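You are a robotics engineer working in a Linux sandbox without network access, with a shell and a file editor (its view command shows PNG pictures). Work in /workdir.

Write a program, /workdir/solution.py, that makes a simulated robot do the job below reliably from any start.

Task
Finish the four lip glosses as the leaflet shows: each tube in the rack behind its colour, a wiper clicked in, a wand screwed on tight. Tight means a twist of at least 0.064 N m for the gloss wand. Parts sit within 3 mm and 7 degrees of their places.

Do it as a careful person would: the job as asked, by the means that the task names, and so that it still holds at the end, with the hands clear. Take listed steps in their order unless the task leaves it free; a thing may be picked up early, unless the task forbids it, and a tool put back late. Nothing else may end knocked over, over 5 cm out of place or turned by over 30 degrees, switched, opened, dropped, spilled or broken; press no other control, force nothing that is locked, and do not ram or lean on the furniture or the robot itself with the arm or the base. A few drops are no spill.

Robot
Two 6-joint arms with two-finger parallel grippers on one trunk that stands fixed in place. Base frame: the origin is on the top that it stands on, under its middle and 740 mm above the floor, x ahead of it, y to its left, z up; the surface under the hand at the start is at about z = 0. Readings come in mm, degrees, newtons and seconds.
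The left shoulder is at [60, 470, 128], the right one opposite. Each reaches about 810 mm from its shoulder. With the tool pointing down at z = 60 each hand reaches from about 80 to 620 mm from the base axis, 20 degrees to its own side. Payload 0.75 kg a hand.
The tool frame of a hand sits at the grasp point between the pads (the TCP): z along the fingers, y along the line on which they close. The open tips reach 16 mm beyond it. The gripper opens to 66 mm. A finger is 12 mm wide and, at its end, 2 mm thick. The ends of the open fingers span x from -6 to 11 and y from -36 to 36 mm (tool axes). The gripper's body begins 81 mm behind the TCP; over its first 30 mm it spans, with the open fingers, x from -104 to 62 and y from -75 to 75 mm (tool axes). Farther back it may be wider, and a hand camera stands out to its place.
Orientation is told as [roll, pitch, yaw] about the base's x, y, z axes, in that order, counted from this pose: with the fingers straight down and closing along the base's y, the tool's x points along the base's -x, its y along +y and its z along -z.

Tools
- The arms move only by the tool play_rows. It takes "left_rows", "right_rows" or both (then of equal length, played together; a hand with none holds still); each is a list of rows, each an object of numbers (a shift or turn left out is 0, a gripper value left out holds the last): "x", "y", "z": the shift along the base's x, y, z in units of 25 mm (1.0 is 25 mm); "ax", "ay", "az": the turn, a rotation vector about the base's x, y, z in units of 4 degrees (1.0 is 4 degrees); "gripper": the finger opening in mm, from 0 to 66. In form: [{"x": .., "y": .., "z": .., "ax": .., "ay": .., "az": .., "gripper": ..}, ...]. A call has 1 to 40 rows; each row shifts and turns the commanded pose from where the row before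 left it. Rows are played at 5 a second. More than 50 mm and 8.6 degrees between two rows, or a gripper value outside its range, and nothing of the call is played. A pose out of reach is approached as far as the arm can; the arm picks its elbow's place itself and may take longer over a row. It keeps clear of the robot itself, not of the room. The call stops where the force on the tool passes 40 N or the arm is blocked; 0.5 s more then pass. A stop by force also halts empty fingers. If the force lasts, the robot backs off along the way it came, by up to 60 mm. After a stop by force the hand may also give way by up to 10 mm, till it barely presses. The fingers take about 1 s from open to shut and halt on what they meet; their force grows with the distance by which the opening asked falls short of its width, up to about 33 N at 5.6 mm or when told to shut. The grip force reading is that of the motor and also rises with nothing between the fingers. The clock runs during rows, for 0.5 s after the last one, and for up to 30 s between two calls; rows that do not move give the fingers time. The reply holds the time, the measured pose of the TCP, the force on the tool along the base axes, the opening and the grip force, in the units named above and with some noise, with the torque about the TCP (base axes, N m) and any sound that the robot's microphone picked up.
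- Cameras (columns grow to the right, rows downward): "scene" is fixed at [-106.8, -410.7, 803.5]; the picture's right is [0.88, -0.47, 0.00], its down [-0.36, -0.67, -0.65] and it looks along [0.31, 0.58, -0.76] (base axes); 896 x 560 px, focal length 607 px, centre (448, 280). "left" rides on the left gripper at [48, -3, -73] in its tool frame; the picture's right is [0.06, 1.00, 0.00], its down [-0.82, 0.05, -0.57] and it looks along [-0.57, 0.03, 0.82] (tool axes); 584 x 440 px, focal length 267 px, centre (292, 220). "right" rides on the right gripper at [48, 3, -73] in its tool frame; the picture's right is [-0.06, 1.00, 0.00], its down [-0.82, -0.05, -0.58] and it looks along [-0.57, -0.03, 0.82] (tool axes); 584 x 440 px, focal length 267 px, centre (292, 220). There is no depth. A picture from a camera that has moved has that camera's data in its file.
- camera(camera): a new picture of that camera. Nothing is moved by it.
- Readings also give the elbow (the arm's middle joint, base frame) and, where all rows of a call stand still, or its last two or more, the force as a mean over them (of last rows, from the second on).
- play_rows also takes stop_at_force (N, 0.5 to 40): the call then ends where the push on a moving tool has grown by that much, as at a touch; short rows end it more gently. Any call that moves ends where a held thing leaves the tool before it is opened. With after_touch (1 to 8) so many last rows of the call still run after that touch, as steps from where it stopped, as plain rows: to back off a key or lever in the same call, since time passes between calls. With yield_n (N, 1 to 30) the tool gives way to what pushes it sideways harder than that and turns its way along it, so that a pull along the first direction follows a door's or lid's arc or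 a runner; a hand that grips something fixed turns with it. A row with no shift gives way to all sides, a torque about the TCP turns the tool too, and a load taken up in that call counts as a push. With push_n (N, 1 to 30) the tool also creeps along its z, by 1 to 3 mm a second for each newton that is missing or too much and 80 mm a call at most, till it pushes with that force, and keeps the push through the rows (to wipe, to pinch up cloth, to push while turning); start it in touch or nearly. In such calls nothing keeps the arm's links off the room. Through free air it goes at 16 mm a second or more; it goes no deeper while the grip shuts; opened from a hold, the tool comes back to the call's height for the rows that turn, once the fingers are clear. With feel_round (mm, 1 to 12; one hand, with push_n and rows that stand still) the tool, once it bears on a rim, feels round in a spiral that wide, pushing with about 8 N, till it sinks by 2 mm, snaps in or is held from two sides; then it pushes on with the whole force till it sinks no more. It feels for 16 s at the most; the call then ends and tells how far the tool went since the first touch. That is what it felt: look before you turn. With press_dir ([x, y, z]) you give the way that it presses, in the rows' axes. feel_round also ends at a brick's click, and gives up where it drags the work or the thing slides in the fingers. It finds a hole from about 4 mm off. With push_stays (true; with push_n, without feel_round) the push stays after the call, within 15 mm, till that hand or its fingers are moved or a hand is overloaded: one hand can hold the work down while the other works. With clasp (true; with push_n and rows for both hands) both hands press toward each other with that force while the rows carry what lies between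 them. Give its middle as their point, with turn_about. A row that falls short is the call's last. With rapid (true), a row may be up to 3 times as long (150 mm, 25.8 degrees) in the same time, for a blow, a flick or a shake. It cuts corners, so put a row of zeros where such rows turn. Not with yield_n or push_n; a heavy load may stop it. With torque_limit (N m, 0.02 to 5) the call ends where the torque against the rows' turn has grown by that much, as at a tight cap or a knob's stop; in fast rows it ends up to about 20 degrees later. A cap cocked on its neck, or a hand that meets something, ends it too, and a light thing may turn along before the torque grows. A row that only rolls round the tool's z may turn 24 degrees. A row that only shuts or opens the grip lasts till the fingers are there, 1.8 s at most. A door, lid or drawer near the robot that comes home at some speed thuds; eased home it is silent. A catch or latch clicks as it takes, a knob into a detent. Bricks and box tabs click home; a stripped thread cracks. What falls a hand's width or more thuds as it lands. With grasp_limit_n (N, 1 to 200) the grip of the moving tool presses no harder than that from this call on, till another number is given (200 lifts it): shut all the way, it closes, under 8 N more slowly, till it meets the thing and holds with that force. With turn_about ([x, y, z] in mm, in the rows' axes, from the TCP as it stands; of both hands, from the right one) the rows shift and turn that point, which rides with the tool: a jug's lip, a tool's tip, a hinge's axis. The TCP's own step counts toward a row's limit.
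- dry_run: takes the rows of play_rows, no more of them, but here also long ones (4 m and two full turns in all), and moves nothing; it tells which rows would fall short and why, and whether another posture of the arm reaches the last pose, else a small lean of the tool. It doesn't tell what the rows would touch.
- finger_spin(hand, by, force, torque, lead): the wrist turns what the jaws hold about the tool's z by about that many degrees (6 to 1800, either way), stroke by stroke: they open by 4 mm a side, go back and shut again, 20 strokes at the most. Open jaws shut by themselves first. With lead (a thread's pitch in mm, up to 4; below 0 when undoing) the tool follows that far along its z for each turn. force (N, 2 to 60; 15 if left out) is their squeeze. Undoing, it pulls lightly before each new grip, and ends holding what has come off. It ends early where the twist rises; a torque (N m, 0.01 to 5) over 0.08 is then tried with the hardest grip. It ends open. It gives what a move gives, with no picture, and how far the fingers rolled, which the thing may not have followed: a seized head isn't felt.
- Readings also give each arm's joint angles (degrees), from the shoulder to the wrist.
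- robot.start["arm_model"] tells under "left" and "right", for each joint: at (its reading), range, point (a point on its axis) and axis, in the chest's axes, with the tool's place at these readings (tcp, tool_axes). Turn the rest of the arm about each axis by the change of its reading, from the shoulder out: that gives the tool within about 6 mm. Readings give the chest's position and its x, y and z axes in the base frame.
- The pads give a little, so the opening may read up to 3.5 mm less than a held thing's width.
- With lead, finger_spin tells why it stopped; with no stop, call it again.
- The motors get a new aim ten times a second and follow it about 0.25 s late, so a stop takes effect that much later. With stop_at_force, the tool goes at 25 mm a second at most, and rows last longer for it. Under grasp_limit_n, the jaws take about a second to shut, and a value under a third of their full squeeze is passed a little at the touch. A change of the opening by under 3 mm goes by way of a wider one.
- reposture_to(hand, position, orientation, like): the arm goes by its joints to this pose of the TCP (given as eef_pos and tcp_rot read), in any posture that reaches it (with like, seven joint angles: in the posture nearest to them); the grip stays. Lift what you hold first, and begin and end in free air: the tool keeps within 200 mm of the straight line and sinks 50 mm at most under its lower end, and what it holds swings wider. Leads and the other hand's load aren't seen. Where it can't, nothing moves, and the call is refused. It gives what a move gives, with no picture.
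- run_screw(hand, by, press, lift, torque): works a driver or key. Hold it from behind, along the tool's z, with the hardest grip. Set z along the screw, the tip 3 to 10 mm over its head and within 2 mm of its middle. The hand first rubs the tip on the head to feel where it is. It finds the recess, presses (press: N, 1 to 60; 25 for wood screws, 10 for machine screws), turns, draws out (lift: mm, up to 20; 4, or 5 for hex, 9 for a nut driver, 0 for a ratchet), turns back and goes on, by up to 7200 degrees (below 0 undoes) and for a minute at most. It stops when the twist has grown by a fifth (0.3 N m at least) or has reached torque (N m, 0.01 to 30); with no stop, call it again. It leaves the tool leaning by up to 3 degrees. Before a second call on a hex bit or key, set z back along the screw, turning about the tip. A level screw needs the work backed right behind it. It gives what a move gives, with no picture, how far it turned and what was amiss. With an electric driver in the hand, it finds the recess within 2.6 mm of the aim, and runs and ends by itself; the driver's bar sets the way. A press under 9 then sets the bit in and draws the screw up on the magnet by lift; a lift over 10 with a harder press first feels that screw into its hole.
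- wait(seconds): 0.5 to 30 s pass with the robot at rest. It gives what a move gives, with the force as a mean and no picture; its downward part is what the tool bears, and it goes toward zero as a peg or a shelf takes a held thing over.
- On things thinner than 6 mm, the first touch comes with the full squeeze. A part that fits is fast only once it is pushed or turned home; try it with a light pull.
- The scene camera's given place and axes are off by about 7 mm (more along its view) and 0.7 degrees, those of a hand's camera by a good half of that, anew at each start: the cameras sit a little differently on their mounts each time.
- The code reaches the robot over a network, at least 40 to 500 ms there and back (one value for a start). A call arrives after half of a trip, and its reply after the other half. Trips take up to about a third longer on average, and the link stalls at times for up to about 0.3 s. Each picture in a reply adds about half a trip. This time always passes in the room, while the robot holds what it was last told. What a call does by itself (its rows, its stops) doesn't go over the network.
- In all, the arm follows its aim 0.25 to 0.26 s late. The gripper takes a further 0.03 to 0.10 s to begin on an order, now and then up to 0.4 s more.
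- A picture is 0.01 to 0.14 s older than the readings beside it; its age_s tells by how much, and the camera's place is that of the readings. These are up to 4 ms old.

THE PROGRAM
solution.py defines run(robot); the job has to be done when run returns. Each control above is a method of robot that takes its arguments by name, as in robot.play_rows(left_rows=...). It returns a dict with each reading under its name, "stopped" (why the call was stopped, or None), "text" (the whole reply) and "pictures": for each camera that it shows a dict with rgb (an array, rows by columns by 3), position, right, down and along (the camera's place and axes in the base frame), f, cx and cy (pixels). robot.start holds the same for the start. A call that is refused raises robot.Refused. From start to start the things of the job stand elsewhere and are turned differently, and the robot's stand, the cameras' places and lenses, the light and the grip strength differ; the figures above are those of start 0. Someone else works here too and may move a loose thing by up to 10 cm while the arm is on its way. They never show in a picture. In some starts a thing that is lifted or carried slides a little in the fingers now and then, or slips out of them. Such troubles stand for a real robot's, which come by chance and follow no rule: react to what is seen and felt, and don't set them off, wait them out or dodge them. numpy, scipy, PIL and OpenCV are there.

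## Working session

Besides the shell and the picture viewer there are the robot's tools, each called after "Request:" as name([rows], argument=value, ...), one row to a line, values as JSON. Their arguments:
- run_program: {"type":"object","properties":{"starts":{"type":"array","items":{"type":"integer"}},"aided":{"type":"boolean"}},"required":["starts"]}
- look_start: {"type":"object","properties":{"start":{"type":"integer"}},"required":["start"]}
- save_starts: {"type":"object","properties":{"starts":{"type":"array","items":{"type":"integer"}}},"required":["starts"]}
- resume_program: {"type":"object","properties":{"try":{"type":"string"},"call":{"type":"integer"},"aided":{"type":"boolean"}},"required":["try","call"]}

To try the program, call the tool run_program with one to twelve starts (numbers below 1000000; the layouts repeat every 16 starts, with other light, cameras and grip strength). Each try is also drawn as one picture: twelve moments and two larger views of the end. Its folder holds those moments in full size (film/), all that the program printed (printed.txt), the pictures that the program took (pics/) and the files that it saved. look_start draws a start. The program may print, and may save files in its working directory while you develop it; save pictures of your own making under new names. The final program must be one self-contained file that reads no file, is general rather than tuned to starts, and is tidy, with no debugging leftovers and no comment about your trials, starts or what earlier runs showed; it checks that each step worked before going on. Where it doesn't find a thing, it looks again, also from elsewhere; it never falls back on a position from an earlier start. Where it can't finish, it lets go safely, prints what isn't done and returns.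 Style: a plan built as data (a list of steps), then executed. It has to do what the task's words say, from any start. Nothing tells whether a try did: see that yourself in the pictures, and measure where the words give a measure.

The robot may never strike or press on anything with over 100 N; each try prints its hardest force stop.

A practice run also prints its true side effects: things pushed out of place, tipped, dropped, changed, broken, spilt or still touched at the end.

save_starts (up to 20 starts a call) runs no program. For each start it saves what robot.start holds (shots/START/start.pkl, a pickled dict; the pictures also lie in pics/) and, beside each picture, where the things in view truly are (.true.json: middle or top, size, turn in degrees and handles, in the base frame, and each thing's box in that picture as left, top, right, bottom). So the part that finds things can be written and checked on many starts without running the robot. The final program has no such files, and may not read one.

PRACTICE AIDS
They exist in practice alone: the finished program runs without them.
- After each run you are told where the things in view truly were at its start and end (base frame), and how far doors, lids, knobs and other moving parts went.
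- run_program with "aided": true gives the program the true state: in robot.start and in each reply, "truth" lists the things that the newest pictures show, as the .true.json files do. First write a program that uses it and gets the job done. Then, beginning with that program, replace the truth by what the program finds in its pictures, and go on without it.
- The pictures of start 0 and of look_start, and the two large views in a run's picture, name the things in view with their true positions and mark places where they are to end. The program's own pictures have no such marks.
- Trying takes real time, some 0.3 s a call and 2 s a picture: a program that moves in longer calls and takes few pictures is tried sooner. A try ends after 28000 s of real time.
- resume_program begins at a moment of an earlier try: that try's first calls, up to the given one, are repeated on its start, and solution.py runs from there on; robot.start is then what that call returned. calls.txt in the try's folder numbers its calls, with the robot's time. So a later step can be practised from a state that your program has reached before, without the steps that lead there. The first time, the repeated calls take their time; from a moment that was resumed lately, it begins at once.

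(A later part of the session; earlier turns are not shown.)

```bash
cd /workdir; ls; ls src dev runs; cat src/10_base.py src/20_arm.py
```

```text
dev
pics
runs
shots
solution.py
src
start0
dev:
__pycache__
build.py
crop.py
e1.py
e2.py
e3.py
e4.py
e5.py
e6.py
geo.py
gloss.py
kin.py
lay.py
lib0.py
rack0.py
rec.py
rp.py
sheet.py
t1.py
t10.py
t11.py
t12.py
t13.py
t14.py
t15.py
t16.py
t17.py
t18.py
t2.py
t3.py
t4.py
t5.py
t6.py
t7.py
t8.py
t9.py
vw.py

runs:
002_start1
003_start0
004_start0
005_start3
005_start7
006_start3
006_start7
007_start3
008_start3
009_start15
010_start3
011_start3
011_start8
012_start0
012_start1
012_start11
012_start12
012_start14
012_start2
012_start4
012_start7
013_start11
013_start14
014_start11
014_start14
015_start11
016_start11
016_start27
016_start43
017_start11
017_start27

src:
10_base.py
20_arm.py
30_view.py
40_calibration.py
50_find.py
"""Assemble four lip glosses: tubes into the rack, wipers into the tubes, wands screwed on.

Lengths are in mm, angles in degrees, places in the robot's base frame.
"""
import copy
import itertools

import cv2
import numpy as np
from scipy.spatial.transform import Rotation

UP = np.array([0.0, 0.0, 1.0])
FINGERS_DOWN = np.diag([-1.0, 1.0, -1.0])


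class Trouble(Exception):
    """A step did not work out; the text tells what was seen or felt."""


# ---------------------------------------------------------------- geometry

def turn(vector):
    return Rotation.from_rotvec(np.array(vector, float), degrees=True).as_matrix()


def turn_of(matrix):
    return Rotation.from_matrix(matrix).as_rotvec(degrees=True)


def about_z(angle):
    return turn([0, 0, angle])


def norm(vector):
    return np.linalg.norm(vector, axis=-1)


def unit(vector):
    return vector / (norm(vector)[..., None] + 1e-12)


def heading(vector):
    return np.degrees(np.arctan2(vector[1], vector[0]))


def wrap(angle, period=360.0):
    return (angle + period / 2) % period - period / 2


def angle_between(a, b):
    return np.degrees(np.arccos(np.clip(unit(a) @ unit(b), -1, 1)))


def swing(a, b):
    """The shortest turn that takes the direction a to the direction b."""
    axis = np.cross(a, b)
    if norm(axis) < 1e-9:
        axis = np.cross(a, [0.6, 0.8, 0.0])
    return turn(unit(axis) * angle_between(a, b))


def at_height(point, z):
    return np.array([point[0], point[1], z], float)


def hand_axes(facing, lean=0.0):
    """Tool axes with the camera looking toward `facing` and the fingers leaning that way."""
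    return about_z(facing) @ turn([0, -lean, 0]) @ FINGERS_DOWN


class Pose:
    """A place and a set of axes."""

    def __init__(self, place, axes=None):
        self.place = np.array(place, float)
        self.axes = np.eye(3) if axes is None else np.array(axes, float)

    def __matmul__(self, other):
        return Pose(self.outer(other.place), self.axes @ other.axes)

    @property
    def axis(self):
        return self.axes[:, 2]

    def inverse(self):
        return Pose(-self.place @ self.axes, self.axes.T)

    def outer(self, points):
        return np.asarray(points, float) @ self.axes.T + self.place

    def inner(self, points):
        return (np.asarray(points, float) - self.place) @ self.axes

    def shifted(self, shift):
        return Pose(self.place + shift, self.axes)

    def nudged(self, change):
        return Pose(self.place + change[:3], turn(change[3:]) @ self.axes)

    def change_to(self, other):
        return np.r_[other.place - self.place, turn_of(other.axes @ self.axes.T)]
# ---------------------------------------------------------------- arms

JOINTS = [0, 1, 3, 4, 5, 6]
LAG = np.array([0.26, 0.48, 0.38, 0.12, 0.05, 0.18])      # by which a joint trails its command
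MOUNTS = {"left": Pose([48, -2.87, -73], turn([-28.11, -26.48, 83.59])),
          "right": Pose([48, 2.87, -73], turn([-26.86, -28.55, 90.17]))}
OFFSET, SAG, BASE, LENS = slice(0, 6), slice(6, 8), slice(8, 10), slice(10, 16)
SPREAD = np.array([3, 3, 3, 3, 3, 3, 0.25, 0.25, 0.5, 0.5, 4, 4, 4, 0.4, 0.4, 0.4])
OPEN = 66.0


class Chain:
    """The kinematics of one arm."""

    def __init__(self, model, chest):
        self.rest = np.array(model["at"])[JOINTS]
        self.limits = np.array(model["range"])[JOINTS]
        self.points = np.array(model["point"])[JOINTS] + chest
        self.axes = unit(np.array(model["axis"])[JOINTS])
        self.cross = np.cross(np.eye(3), self.axes[:, None])
        tool_axes = Rotation.from_matrix(np.array(model["tool_axes"]).T).as_matrix()
        self.tool = Pose(np.array(model["tcp"]) + chest, tool_axes)

    def forward(self, q):
        """Tool place, tool axes, joint points and joint axes, for one posture or a stack of them."""
        angles = np.radians(q - self.rest)[..., None, None]
        turns = np.eye(3) + np.sin(angles) * self.cross + (1 - np.cos(angles)) * (self.cross @ self.cross)
        frame = np.broadcast_to(np.eye(3), turns.shape[:-3] + (3, 3))
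        shift, points, axes = 0.0, [], []
        for j in range(6):
            points.append(frame @ self.points[j] + shift)
            axes.append(frame @ self.axes[j])
            frame = frame @ turns[..., j, :, :]
            shift = points[-1] - frame @ self.points[j]
        return frame @ self.tool.place + shift, frame @ self.tool.axes, np.stack(points, -2), np.stack(axes, -2)

    def pose(self, q):
        return Pose(*self.forward(q)[:2])

    def aim(self, q):
        """The pose to command for a posture: the soft joints hang below their command under the arm's weight."""
        place, _, points, axes = self.forward(q)
        elbow, wrist, tool = ((axes * np.cross(point - points, UP)).sum(1) for point in (points[2], points[4], place))
        droop = np.array([0, 1.02 * elbow[1] + 0.58 * wrist[1], 0.77 * wrist[2], 0.9 * tool[3], 0.9 * tool[4], 0])
        return self.pose(q + droop / 400)

    def jacobian(self, q, point=(0, 0, 0)):
        """The tool's pose, and how a point that rides on it shifts and turns with each joint."""
        place, frame, points, axes = self.forward(q)
        shifts = np.radians(np.cross(axes, place + frame @ np.array(point, float) - points))
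        return Pose(place, frame), np.vstack([shifts.T, axes.T])

    def inverse(self, goal, q):
        """The joint angles near q that reach the goal, or None."""
        weight = np.array([1, 1, 1, 4, 4, 4.0])
        for _ in range(40):
            pose, jacobian = self.jacobian(q)
            error, jacobian = pose.change_to(goal) * weight, jacobian * weight[:, None]
            if np.abs(error).max() < 2e-3:
                return q
            step = np.linalg.solve(jacobian.T @ jacobian + 1e-3 * np.eye(6), jacobian.T @ error)
            q = q + step / max(1, np.abs(step).max() / 25)
        return None

    def posture(self, goal):
        """The elbow-up, unflipped posture for a tool pose, or None if it is out of range."""
        length = norm(self.tool.place - self.points[4])
        wrist = goal.place - length * goal.axis
        shoulder = self.points[1]
        upper, fore = norm(self.points[2] - shoulder), norm(self.points[4] - self.points[2])
        if not 200 < norm(wrist - shoulder) < upper + fore - 3:
            return None
        sense = self.axes[0, 2]
        waist = sense * heading(wrist - shoulder)
        roll = wrap(waist - sense * heading(np.cross(goal.axes[:, 1], UP)))
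        q = self.inverse(goal, np.array([waist, 10, 70, 0, 90, roll]))
        if q is None:
            return None
        q = wrap(q)
        if q[4] < 0:
            q = wrap(q * [1, 1, 1, 1, -1, 1] + [0, 0, 0, 180, 0, 180])
        return q if np.all((q > self.limits[:, 0] + 5) & (q < self.limits[:, 1] - 5)) else None


class Arm:
    """One arm: where it truly is, given its readings and the calibration, and how to move it."""

    def __init__(self, robot, name):
        self.robot, self.name = robot, name
        self.side = 1 if name == "left" else -1
        self.chain = Chain(robot.start["arm_model"][name], np.array(robot.start["chest position"]).round())
        self.shoulder = self.chain.points[1]
        self.errors = np.zeros(len(SPREAD))
        self.lead = np.zeros(6)
        self.mat_colours = []
        self.read(robot.start)
        self.picture_bias = self.tool_in(robot.start["pictures"][name]).place - self.reading.place

    def read(self, reply):
        self.reply = reply
        angles = Rotation.from_euler("xyz", reply[self.name + "_tcp_rot"], degrees=True)
        self.reading = Pose(reply[self.name + "_eef_pos"], angles.as_matrix() @ FINGERS_DOWN)
        joints = np.array(reply[self.name + "_joint angles"])[JOINTS]
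        exact = self.chain.inverse(self.reading, joints)
        self.q = joints if exact is None else exact
        self.width = reply[self.name + "_width"]
        self.force = np.array(reply[self.name + "_contact_force"])

    def tool_in(self, picture):
        axes = Rotation.from_matrix(np.array([picture["right"], picture["down"], picture["along"]]).T)
        return Pose(picture["position"], axes.as_matrix()) @ MOUNTS[self.name].inverse()

    def look(self):
        picture = self.robot.camera(camera=self.name)["pictures"][self.name]
        q = self.chain.inverse(self.tool_in(picture).shifted(-self.picture_bias), self.q)
        return View(self, self.q if q is None else q, picture)

    def joint_errors(self, q, errors):
        """What the joints truly have beyond their readings: fixed offsets and a sag under weight."""
        points = self.chain.forward(q)[2]
        outward = unit((points[..., 4, :] - points[..., 1, :]) * [1, 1, 0])[..., None, :]
        levers = ((points[..., 5:6, :] - points[..., 1:3, :]) * outward).sum(-1) / 400
        sag = np.zeros(np.shape(q))
        sag[..., 1:3] = errors[SAG] * levers
        return errors[OFFSET] + sag

    def tool_at(self, q, errors):
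        place, axes = self.chain.forward(q + self.joint_errors(q, errors))[:2]
        return place + np.r_[errors[BASE], 0], axes

    def mount(self, errors=None):
        return MOUNTS[self.name].nudged((self.errors if errors is None else errors)[LENS])

    def pose(self, q=None):
        return Pose(*self.tool_at(self.q if q is None else q, self.errors))

    def joints_for(self, goal, near=None):
        """The readings at which the tool is truly at the goal, or None if it is out of reach."""
        goal = goal.shifted(-np.r_[self.errors[BASE], 0])
        if near is None:
            q = self.chain.posture(goal)
        else:
            q = self.chain.inverse(goal, near + self.errors[OFFSET])
        return None if q is None else q - self.joint_errors(q - self.errors[OFFSET], self.errors)

    def call(self, control, **arguments):
        reply = getattr(self.robot, control)(**arguments)
        self.read(reply)
        return reply

    def play(self, path, width=None, **options):
        """Lead the joints along a path of readings, each commanded ahead by its lag. Tells why it stopped."""
        start, last, lead = self.q, self.q, self.lead
        command, rows = self.chain.aim(start + lead), []
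        for q in path:
            lead = np.where(np.abs(q - last) > 0.02, np.sign(q - last) * LAG, np.clip(lead, -0.6 * LAG, 0.6 * LAG))
            target = self.chain.aim(q + lead)
            change = command.change_to(target)
            pieces = int(max(norm(change[:3]) / 48, norm(change[3:]) / 8.4)) + 1
            row = dict(zip(("x", "y", "z", "ax", "ay", "az"), (change / [25, 25, 25, 4, 4, 4] / pieces).tolist()))
            if width is not None:
                row["gripper"] = float(width)
            rows += [row] * pieces
            command, last = target, q
        rows.append({"x": 0.0})
        for i in range(0, len(rows), 40):
            stopped = self.call("play_rows", **{self.name + "_rows": rows[i:i + 40]}, **options)["stopped"]
            if stopped:
                self.lead = np.zeros(6)
                return stopped
        moved = ((self.q - start) * np.sign(lead) > 0.3) & (np.abs(lead) == LAG)
        self.lead = np.where(moved, lead, np.clip(last + lead - self.q, -LAG, LAG))
        return None

    def line(self, goal, step=40.0):
        """A path that takes the tool straight to the goal, easing in and out."""
        end = self.joints_for(goal)
        if end is None:
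            raise Trouble(f"the {self.name} arm does not reach {goal.place.round()}")
        start = self.pose().place
        count = int(max(norm(goal.place - start) / step, np.abs(end - self.q).max() / 7) * 1.3) + 2
        path = []
        for t in np.linspace(0, 1, count + 1)[1:]:
            share = (t + t * t * (3 - 2 * t)) / 2
            between = self.q + share * (end - self.q)
            pose = Pose(start + share * (goal.place - start), self.pose(between).axes)
            q = self.joints_for(pose, between)
            path.append(between if q is None else q)
        return path

    def go(self, goal, step=40.0, **options):
        stopped = self.play(self.line(goal, step), **options)
        if stopped:
            raise Trouble(f"the {self.name} arm was stopped on its way: {stopped}")

    def miss(self, goal, point):
        pose = self.pose()
        return np.r_[goal.outer(point) - pose.outer(point), pose.change_to(goal)[3:]]

    def settle(self, goal, point=(0, 0, 0), across=0.5, height=0.7, angle=1.2, tries=8, **options):
        """Work a point of the tool onto its goal, by the readings. Tells what is left, in tolerances."""
        tolerance = np.array([across, height, angle])

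        def left():
            miss = self.miss(goal, point)
            return (np.array([norm(miss[:2]), abs(miss[2]), norm(miss[3:])]) / tolerance).max()

        for _ in range(tries):
            if left() < 1:
                break
            exact = self.joints_for(goal, self.q)
            if exact is None:
                raise Trouble(f"the {self.name} arm does not reach {goal.place.round()}")
            step, miss = exact - self.q, self.miss(goal, point)
            if norm(miss[:3]) < 2.5 and norm(miss[3:]) < angle:
                step = self.trim(miss, point, np.repeat(tolerance, [2, 1, 3]))
            count = int(max(norm(miss[:3]) / 6, np.abs(step).max() / 4)) + 1
            stopped = self.play(self.q + np.linspace(0, 1, count + 1)[1:, None] * step, **options)
            if stopped:
                raise Trouble(f"the {self.name} arm was stopped while settling: {stopped}")
        return left()

    def trim(self, miss, point, tolerance):
        """The joint step for a last small miss: few joints, and none turned back without need."""
        jacobian = self.chain.jacobian(self.q + self.errors[OFFSET], point)[1] / tolerance[:, None]
        wanted, best = miss / tolerance, (np.inf, None)
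        for used in list(itertools.product((False, True), repeat=6))[1:]:
            used, step = np.array(used), np.zeros(6)
            step[used] = np.linalg.lstsq(jacobian[:, used], wanted, rcond=None)[0]
            scatter = (0.03 + 0.06 * np.abs(np.sign(step) * LAG - self.lead)) * used
            cost = norm(jacobian @ step - wanted) ** 2 + ((jacobian * scatter) ** 2).sum()
            if cost < best[0]:
                best = (cost, step)
        return best[1]

    def grip(self, width, **options):
        self.call("play_rows", **{self.name + "_rows": [{"gripper": float(width)}, {"x": 0.0}]}, **options)
        return self.width
```

```bash
cd /workdir; cat src/30_view.py src/40_calibration.py src/50_find.py
```

```text
# ---------------------------------------------------------------- pictures

MAT = np.array([116, 130, 116], np.float32)      # pictures are balanced to give the mat this colour


def light(rgb):
    return rgb[..., 1]


def dark(rgb):
    return -rgb[..., 1]


def green(rgb):
    return rgb[..., 1] - (rgb[..., 0] + rgb[..., 2]) / 2


def not_green(rgb):
    return -green(rgb)


def copper(rgb):
    return rgb[..., 0] - rgb[..., 2] + np.maximum(rgb[..., 1] - 200, 0)


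def white(rgb):
    return 2 * rgb[..., 1] - rgb[..., 2]


def vivid(rgb):
    return np.maximum(rgb[..., 0], rgb[..., 2]) - rgb[..., 1]


def glass(rgb):
    """Any change of colour counts as an edge."""
    return rgb


def share(channel, rgb):
    """A colour channel as a share of the brightness, so that shade does not change it."""
    return channel(rgb) / (rgb.max(-1) + 15)


def ring(radius, *heights):
    angles = np.linspace(0, 2 * np.pi, 32, endpoint=False)
    return np.array([[radius * np.cos(a), radius * np.sin(a), z] for z in heights for a in angles])


def box(xs, ys, zs):
    return np.array(list(itertools.product(xs, ys, zs)), float)


def finger(width, side, back):
    """Corners of a finger in tool axes, from its tip to `back` mm behind it."""
    tip = np.array([[8.3, -0.17, 16.07], [-1.38, -0.17, 16.07], [8.3, 1.91, 16.07], [-1.38, 1.91, 16.07]])
    taper = np.array([[0.202, 0.1, -1], [-0.359, 0.1, -1], [0.202, 0.434, -1], [-0.359, 0.434, -1]])
    return (np.vstack([tip, tip + back * taper]) + [0, width / 2, 0]) * [1, side, 1]


class View:
    """A picture of a hand's camera, with the joint readings at which it was taken."""

    def __init__(self, arm, q, picture):
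        self.arm, self.q, self.width = arm, q, arm.width
        self.focal, self.middle = picture["f"], np.array([picture["cx"], picture["cy"]]) - 0.5
        rgb = picture["rgb"].astype(np.float32)
        few = rgb[::4, ::4].reshape(-1, 3)
        mat = few[(share(green, few) > 0.035) & (light(few) > 60)]
        if len(mat) > 500:
            arm.mat_colours.append(np.median(mat, 0))
        glare = np.clip((rgb.min(-1, keepdims=True) - 215) / 40, 0, 1)
        self.rgb = rgb * (MAT / np.median(arm.mat_colours or [MAT], 0)).astype(np.float32) * (1 - glare) + 255 * glare
        self.errors = None
        self.aim()

    def aim(self):
        """Bring the camera's pose, and what the fingers hide, up to date with the calibration."""
        if self.errors is self.arm.errors:
            return
        self.errors, self.tool = self.arm.errors, self.arm.pose(self.q)
        self.camera = self.tool @ self.arm.mount()
        self.hidden = np.zeros(self.rgb.shape[:2], np.uint8)
        for side in (1, -1):
            knuckle = box((-45, 19), side * (self.width / 2 + np.array([8, 90])), (-30, -45))
            for solid in (finger(self.width, side, 66), knuckle):
                self.hidden |= self.silhouette(self.tool.outer(solid))
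        self.hidden = cv2.dilate(self.hidden, np.ones((7, 7)))

    def pixels(self, points):
        seen = self.camera.inner(points)
        return seen[..., :2] / np.maximum(seen[..., 2:], 5) * self.focal + self.middle

    def rays(self, pixels):
        slopes = (np.asarray(pixels, float) - self.middle) / self.focal
        return unit(np.concatenate([slopes, np.ones_like(slopes[..., :1])], -1) @ self.camera.axes.T)

    def hit(self, pixels, z):
        """Where the rays through these pixels meet the level z."""
        rays = self.rays(pixels)
        return self.camera.place + rays * (z - self.camera.place[2]) / np.minimum(rays[..., 2:], -0.05)

    def sample(self, pixels, image=None):
        image = self.rgb if image is None else image
        grid = np.reshape(pixels, (-1, np.shape(pixels)[-2], 2)).astype(np.float32)
        values = cv2.remap(image, grid, None, cv2.INTER_LINEAR, borderMode=cv2.BORDER_REPLICATE)
        return values.reshape(np.shape(pixels)[:-1] + image.shape[2:])

    def shows(self, pixels, margin=3, fingers=True):
        inside = np.all((pixels > margin) & (pixels < np.array(self.rgb.shape[1::-1]) - 1 - margin), -1)
        return inside & (self.sample(pixels, self.hidden) == 0) if fingers else inside

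    def silhouette(self, points):
        hull = cv2.convexHull(np.clip(self.pixels(points) * 16, -1e5, 1e5).round().astype(np.int32))
        return cv2.fillConvexPoly(np.zeros(self.rgb.shape[:2], np.uint8), hull, 1, shift=4)

    def outline(self, points):
        """Points round the outline of a convex solid, and the outward directions there in the picture."""
        pixels = self.pixels(points)
        first = cv2.convexHull(pixels.astype(np.float32), returnPoints=False)[:, 0]
        second = np.roll(first, -1)
        sides = pixels[second] - pixels[first]
        ends = np.r_[0, np.cumsum(norm(sides))]
        marks = np.linspace(0, ends[-1], int(np.clip(ends[-1] / 2.5, 16, 120)), endpoint=False)
        side, part = np.divmod(np.interp(marks, ends, np.arange(len(ends))), 1)
        side = side.astype(int) % len(first)
        along = points[first][side] + part[:, None] * (points[second] - points[first])[side]
        return along, unit(sides[side]) @ [[0, -1], [1, 0]]

    def edges(self, pixels, normals, channel, reach):
        """Seek, along each normal, the step by which the channel falls outward. Gives offsets and sizes."""
        offsets = np.arange(-reach - 1.5, reach + 1.6, 0.5)
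        lines = pixels[:, None] + normals[:, None] * offsets[:, None]
        beside = (normals @ [[0, 0.8], [-0.8, 0]])[:, None]
        profile = channel(self.sample(lines - beside) + self.sample(lines) + self.sample(lines + beside)) / 3
        fall = profile[:, :-2] - profile[:, 2:]
        fall = cv2.GaussianBlur(fall, (5, 1), 1.0)
        if fall.ndim == 3:
            fall = norm(fall) / 2
        before, here, after = fall[:, :-2], fall[:, 1:-1], fall[:, 2:]
        peaks = here * (here >= before) * (here >= after) * np.exp(-(offsets[2:-2] / (1.2 * reach)) ** 2)
        best = np.arange(len(pixels)), peaks.argmax(1)
        bend = np.minimum(before - 2 * here + after, -1e-6)[best]
        offset = offsets[2:-2][best[1]] + 0.25 * np.clip((before - after)[best] / bend, -2, 2)
        return offset, np.where(peaks[best] > 0, here[best], 0)

    def trace(self, shape, pose, reach, fingers=True):
        """Match a shape's outlines with edges: its points, their edges' pixels, normals and strengths, a count."""
        pieces = []
        for solid, channel in shape:
            if np.ptp(solid[:, 2]) > 0 or unit(self.camera.place - pose.place) @ pose.axis > 0.2:
                points, normals = self.outline(pose.outer(solid))
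                pieces.append((points, self.pixels(points), normals, channel))
        found, count = [np.zeros((0, 8))], 0
        for points, pixels, normals, channel in pieces:
            shown = self.shows(pixels, fingers=fingers)
            for _, rim, outward, other in pieces:
                if other is channel and rim is not pixels:
                    shown &= ((pixels[:, None] - rim) * outward).sum(-1).max(1) > 1
            offset, size = self.edges(pixels, normals, channel, reach)
            good = shown & (size > 1.5)
            found.append(np.c_[pose.inner(points), pixels + normals * offset[:, None], normals, size][good])
            count += shown.sum()
        found = np.vstack(found)
        return found[:, :3], found[:, 3:5], found[:, 5:7], np.minimum(found[:, 7] / 7, 1), count


def fit(views, shape, guess, spread, reaches=(6, 4, 2.5, 2), fingers=True):
    """Fit a shape's pose to pictures. `spread` tells how far it may shift and turn in its own axes.

    Gives the pose and the share of the outline that lies on edges.
    """
    spread, change, pose = np.array(spread, float), np.zeros(6), guess
    for reach in reaches:
        traces = [view.trace(shape, pose, reach, fingers) for view in views]
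        strengths = np.concatenate([trace[3] for trace in traces])
        for _ in range(3):
            misses, slopes = [], []
            for view, (points, pixels, normals, _, _) in zip(views, traces):
                seen = view.camera.inner(pose.outer(points))
                across = (normals * seen[:, :2]).sum(1) / seen[:, 2]
                push = np.c_[normals, -across] * view.focal / seen[:, 2:] @ view.camera.axes.T @ guess.axes
                lever = points @ pose.axes.T @ guess.axes
                slopes.append(np.c_[push, np.radians(np.cross(lever, push))] * spread)
                misses.append(((pixels - view.middle) * normals).sum(1) - across * view.focal)
            misses, slopes = np.concatenate(misses), np.vstack(slopes)
            weighted = slopes.T * strengths / (1 + (misses * 3 / reach) ** 2)
            change += np.linalg.solve(weighted @ slopes + np.eye(6), weighted @ misses - change)
            pose = guess @ Pose((change * spread)[:3], turn((change * spread)[3:]))
    return pose, strengths @ np.exp(-misses ** 2 / 1.5) / max(sum(trace[4] for trace in traces), 12)
# ---------------------------------------------------------------- calibration

class Calibration:
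    """Learns each arm's joint offsets and camera mount from what the cameras see of things at rest.

    A sighting ties points of a body to pixels. A body keeps one placement (x, y, turn) for as long
    as nothing touches it and the sightings agree; the fingertips are points of the tool itself.
    """

    def __init__(self, arms):
        self.arms = arms
        self.postures = {arm: [] for arm in arms}
        self.rows = {arm: np.zeros((0, 10)) for arm in arms}
        self.placements = np.zeros((0, 3))
        self.resting = {}
        self.cost = 0.0

    def record(self, view, placement, points, pixels, normals, sigma):
        self.postures[view.arm].append(view.q)
        labels = np.tile([len(self.postures[view.arm]) - 1, placement, view.focal / sigma], (len(points), 1))
        rows = np.c_[labels, points, (pixels - view.middle) / view.focal, normals]
        self.rows[view.arm] = np.vstack([self.rows[view.arm], rows])

    def see_fingers(self, views):
        """Sight the fingers' straight edges in the mean of some pictures: they tell how the camera sits."""
        view = copy.copy(views[-1])
        view.rgb = np.mean([each.rgb for each in views], 0)
        shape = [(finger(view.width, side, 22), dark) for side in (1, -1)]
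        points, normals = map(np.vstack, zip(*(view.outline(view.tool.outer(solid)) for solid, _ in shape)))
        shifts = box(*[np.arange(-14, 14.1, 1.5)] * 2, np.arange(-18, 18.1, 3)) @ view.tool.axes.T
        pixels = view.pixels(points + shifts[:, None])
        inside, outside = (np.minimum(light(view.sample(pixels + step * normals)), 90) for step in (-3, 3))
        guess = view.tool.shifted(shifts[(outside - inside).sum(1).argmax()])
        pose, score = fit([view], shape, guess, [6, 6, 6, 0.4, 0.4, 0.4], (6, 4, 3, 2), False)
        points, pixels, normals, _, _ = view.trace(shape, pose, 2, False)
        good = (points[:, 2] > -5) & (norm(view.pixels(pose.outer(points)) - pixels) < 0.8)
        if score < 0.55:
            raise Trouble(f"the {view.arm.name} camera does not show its fingers clearly")
        self.record(view, -1, points[good], pixels[good], normals[good], 0.6)
        self.solve()

    def see(self, view, body, pose, points, pixels, sigma=0.3):
        """Sight points of a body. It gets a new placement unless they agree with the one it has."""
        points, pixels = np.repeat(points, 2, 0), np.repeat(pixels, 2, 0)
        normals = np.tile(np.eye(2), (len(points) // 2, 1))
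        before = [arm.errors for arm in self.arms], self.placements, self.rows[view.arm], self.cost
        if body in self.resting:
            self.record(view, self.resting[body], points, pixels, normals, sigma)
            if self.solve() < before[3] + 20 + 2.5 * len(points):
                return
            errors, self.placements, self.rows[view.arm], _ = before
            for arm, old in zip(self.arms, errors):
                arm.errors = old
        self.resting[body] = len(self.placements)
        self.placements = np.vstack([self.placements, [*pose.place[:2], heading(pose.axes[:, 0])]])
        self.record(view, self.resting[body], points, pixels, normals, sigma)
        self.solve()

    def touched(self):
        self.resting = {}

    def misses(self, arm, errors, placements):
        rows = self.rows[arm]
        posture, placement = rows[:, :2].astype(int).T
        weight, points, slopes, normals = rows[:, 2], rows[:, 3:6], rows[:, 6:8], rows[:, 8:]
        x, y, angle = np.vstack([placements, np.zeros(3)])[placement].T
        flat = (points[:, 0] + 1j * points[:, 1]) * np.exp(1j * np.radians(angle))
        place, axes = arm.tool_at(np.array(self.postures[arm]), errors)
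        outer = np.c_[flat.real + x, flat.imag + y, points[:, 2]] - place[posture]
        seen = arm.mount(errors).inner(np.where(placement[:, None] < 0, points, (outer[:, None] @ axes[posture])[:, 0]))
        return ((seen[:, :2] / seen[:, 2:] - slopes) * normals).sum(1) * weight

    def solve(self):
        """Gauss-Newton over both arms' errors and all placements. Gives the cost that is left."""
        count = len(SPREAD)
        first = count * len(self.arms)
        for _ in range(10):
            prior = np.r_[np.tile(SPREAD, len(self.arms)) ** -2.0, np.full(self.placements.size, 1e-6)]
            offsets = np.r_[np.concatenate([arm.errors for arm in self.arms]), np.zeros(self.placements.size)]
            matrix, pull, self.cost = np.diag(prior), -prior * offsets, prior @ offsets ** 2
            for i, arm in enumerate(self.arms):
                if not len(self.rows[arm]):
                    continue
                misses = self.misses(arm, arm.errors, self.placements)
                slopes = np.zeros((len(misses), len(prior)))
                for j, step in enumerate(np.eye(count) * 1e-3):
                    slopes[:, i * count + j] = (self.misses(arm, arm.errors + step, self.placements) - misses) * 1e3
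                placement = self.rows[arm][:, 1].astype(int)
                for j, step in enumerate(np.eye(3) * 1e-3):
                    slope = (self.misses(arm, arm.errors, self.placements + step) - misses) * 1e3
                    slopes[np.flatnonzero(placement >= 0), first + 3 * placement[placement >= 0] + j] = slope[placement >= 0]
                softness = np.sqrt(1 + misses ** 2 / 4)
                matrix, pull = matrix + slopes.T / softness @ slopes, pull - slopes.T / softness @ misses
                self.cost += 8 * (softness - 1).sum()
            step = np.linalg.solve(matrix, pull)
            for i, arm in enumerate(self.arms):
                arm.errors = arm.errors + step[i * count:(i + 1) * count]
            self.placements = self.placements + step[first:].reshape(-1, 3)
            if step @ pull < 0.05:
                break
        return self.cost
# ---------------------------------------------------------------- finding things

COLOURS = {"pink": (1.0, 0.60, 0.80), "orange": (1.0, 0.58, 0.32), "red": (1.0, 0.24, 0.30), "purple": (0.80, 0.38, 1.0)}
WORK_RADIUS = 580.0
RACK_TOP = 27.0
RACK = box((-103.7, 103.7), (-30.75, 30.75), (0, RACK_TOP))
DOTS = np.array([[x, -18.2, RACK_TOP] for x in (-78, -26, 26, 78)])
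POCKETS = DOTS + [0, 27, 0]
DOT = [(ring(8, 0), vivid)]


def colour_gaps(rgb):
    return norm(np.array(list(COLOURS.values())) - rgb / rgb.max())


def find_dots(view):
    """The coloured dots that a picture shows on the level of the rack's top: colour and pixel of each."""
    mask = share(vivid, cv2.GaussianBlur(view.rgb, (0, 0), 0.8)) > 0.22
    dots = []
    for contour in cv2.findContours(mask.astype(np.uint8), cv2.RETR_LIST, cv2.CHAIN_APPROX_NONE)[0]:
        pixels = contour[:, 0].astype(float)
        points = view.hit(pixels, RACK_TOP)
        radii = norm(points - points.mean(0))
        if len(pixels) < 14 or not 5.5 < radii.mean() < 11 or radii.std() > 0.16 * radii.mean():
            continue
        if norm(points.mean(0)) > WORK_RADIUS:
            continue
        pose, score = fit([view], DOT, Pose(points.mean(0)), [2, 2, 15, 0, 0, 0], (3, 2))
        colours = view.sample(view.pixels(pose.outer(ring(4, 0))))
        gaps = colour_gaps(np.median(colours, 0))
        if score > 0.7 and gaps.min() < 0.3 and view.shows(pixels, 1).mean() > 0.85:
            dots.append((list(COLOURS)[gaps.argmin()], view.pixels(pose.place)))
    return dots


def lay_flat(model, points):
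    """The pose on the table that takes the model's points to these, and the worst gap that is left."""
    a, b = ((each - each.mean(0))[:, :2] @ [1, 1j] for each in (model, points))
    axes = about_z(np.degrees(np.angle(np.vdot(a, b))))
    pose = Pose(at_height(points.mean(0) - axes @ model.mean(0), 0), axes)
    return pose, norm(pose.outer(model) - points).max()


def find_rack(view, order=None):
    """The rack's pose, its colours in order, and the dots that it was found by. None if it is not seen.

    Until the order is known, all four dots must show, and the pockets' side is told by the rack's body.
    """
    dots = find_dots(view)
    for count in (4, 3, 2) if order else (4,):
        best = None
        for chosen in itertools.combinations(dots, count):
            names, pixels = [name for name, _ in chosen], np.array([pixel for _, pixel in chosen])
            if len(set(names)) < count:
                continue
            points = view.hit(pixels, RACK_TOP)
            along = np.argsort(norm(points - points[norm(points - points[0]).argmax()]))
            for colours in [order] if order else [[names[i] for i in way] for way in (along, along[::-1])]:
                model = DOTS[[colours.index(name) for name in names]]
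                pose, gap = lay_flat(model, points)
                body = view.pixels(pose.outer(box(np.linspace(-100, 100, 21), (-28, 0, 26), (RACK_TOP,))))
                bare = share(green, view.sample(body))[view.shows(body)] > 0.05
                if gap < 3 + 0.07 * np.ptp(model[:, 0]) and len(bare) and bare.mean() < 0.4:
                    if best is None or bare.mean() + gap / 50 < best[0]:
                        best = bare.mean() + gap / 50, pose, colours, model, pixels
        if best:
            return best[1:]
    return None
```

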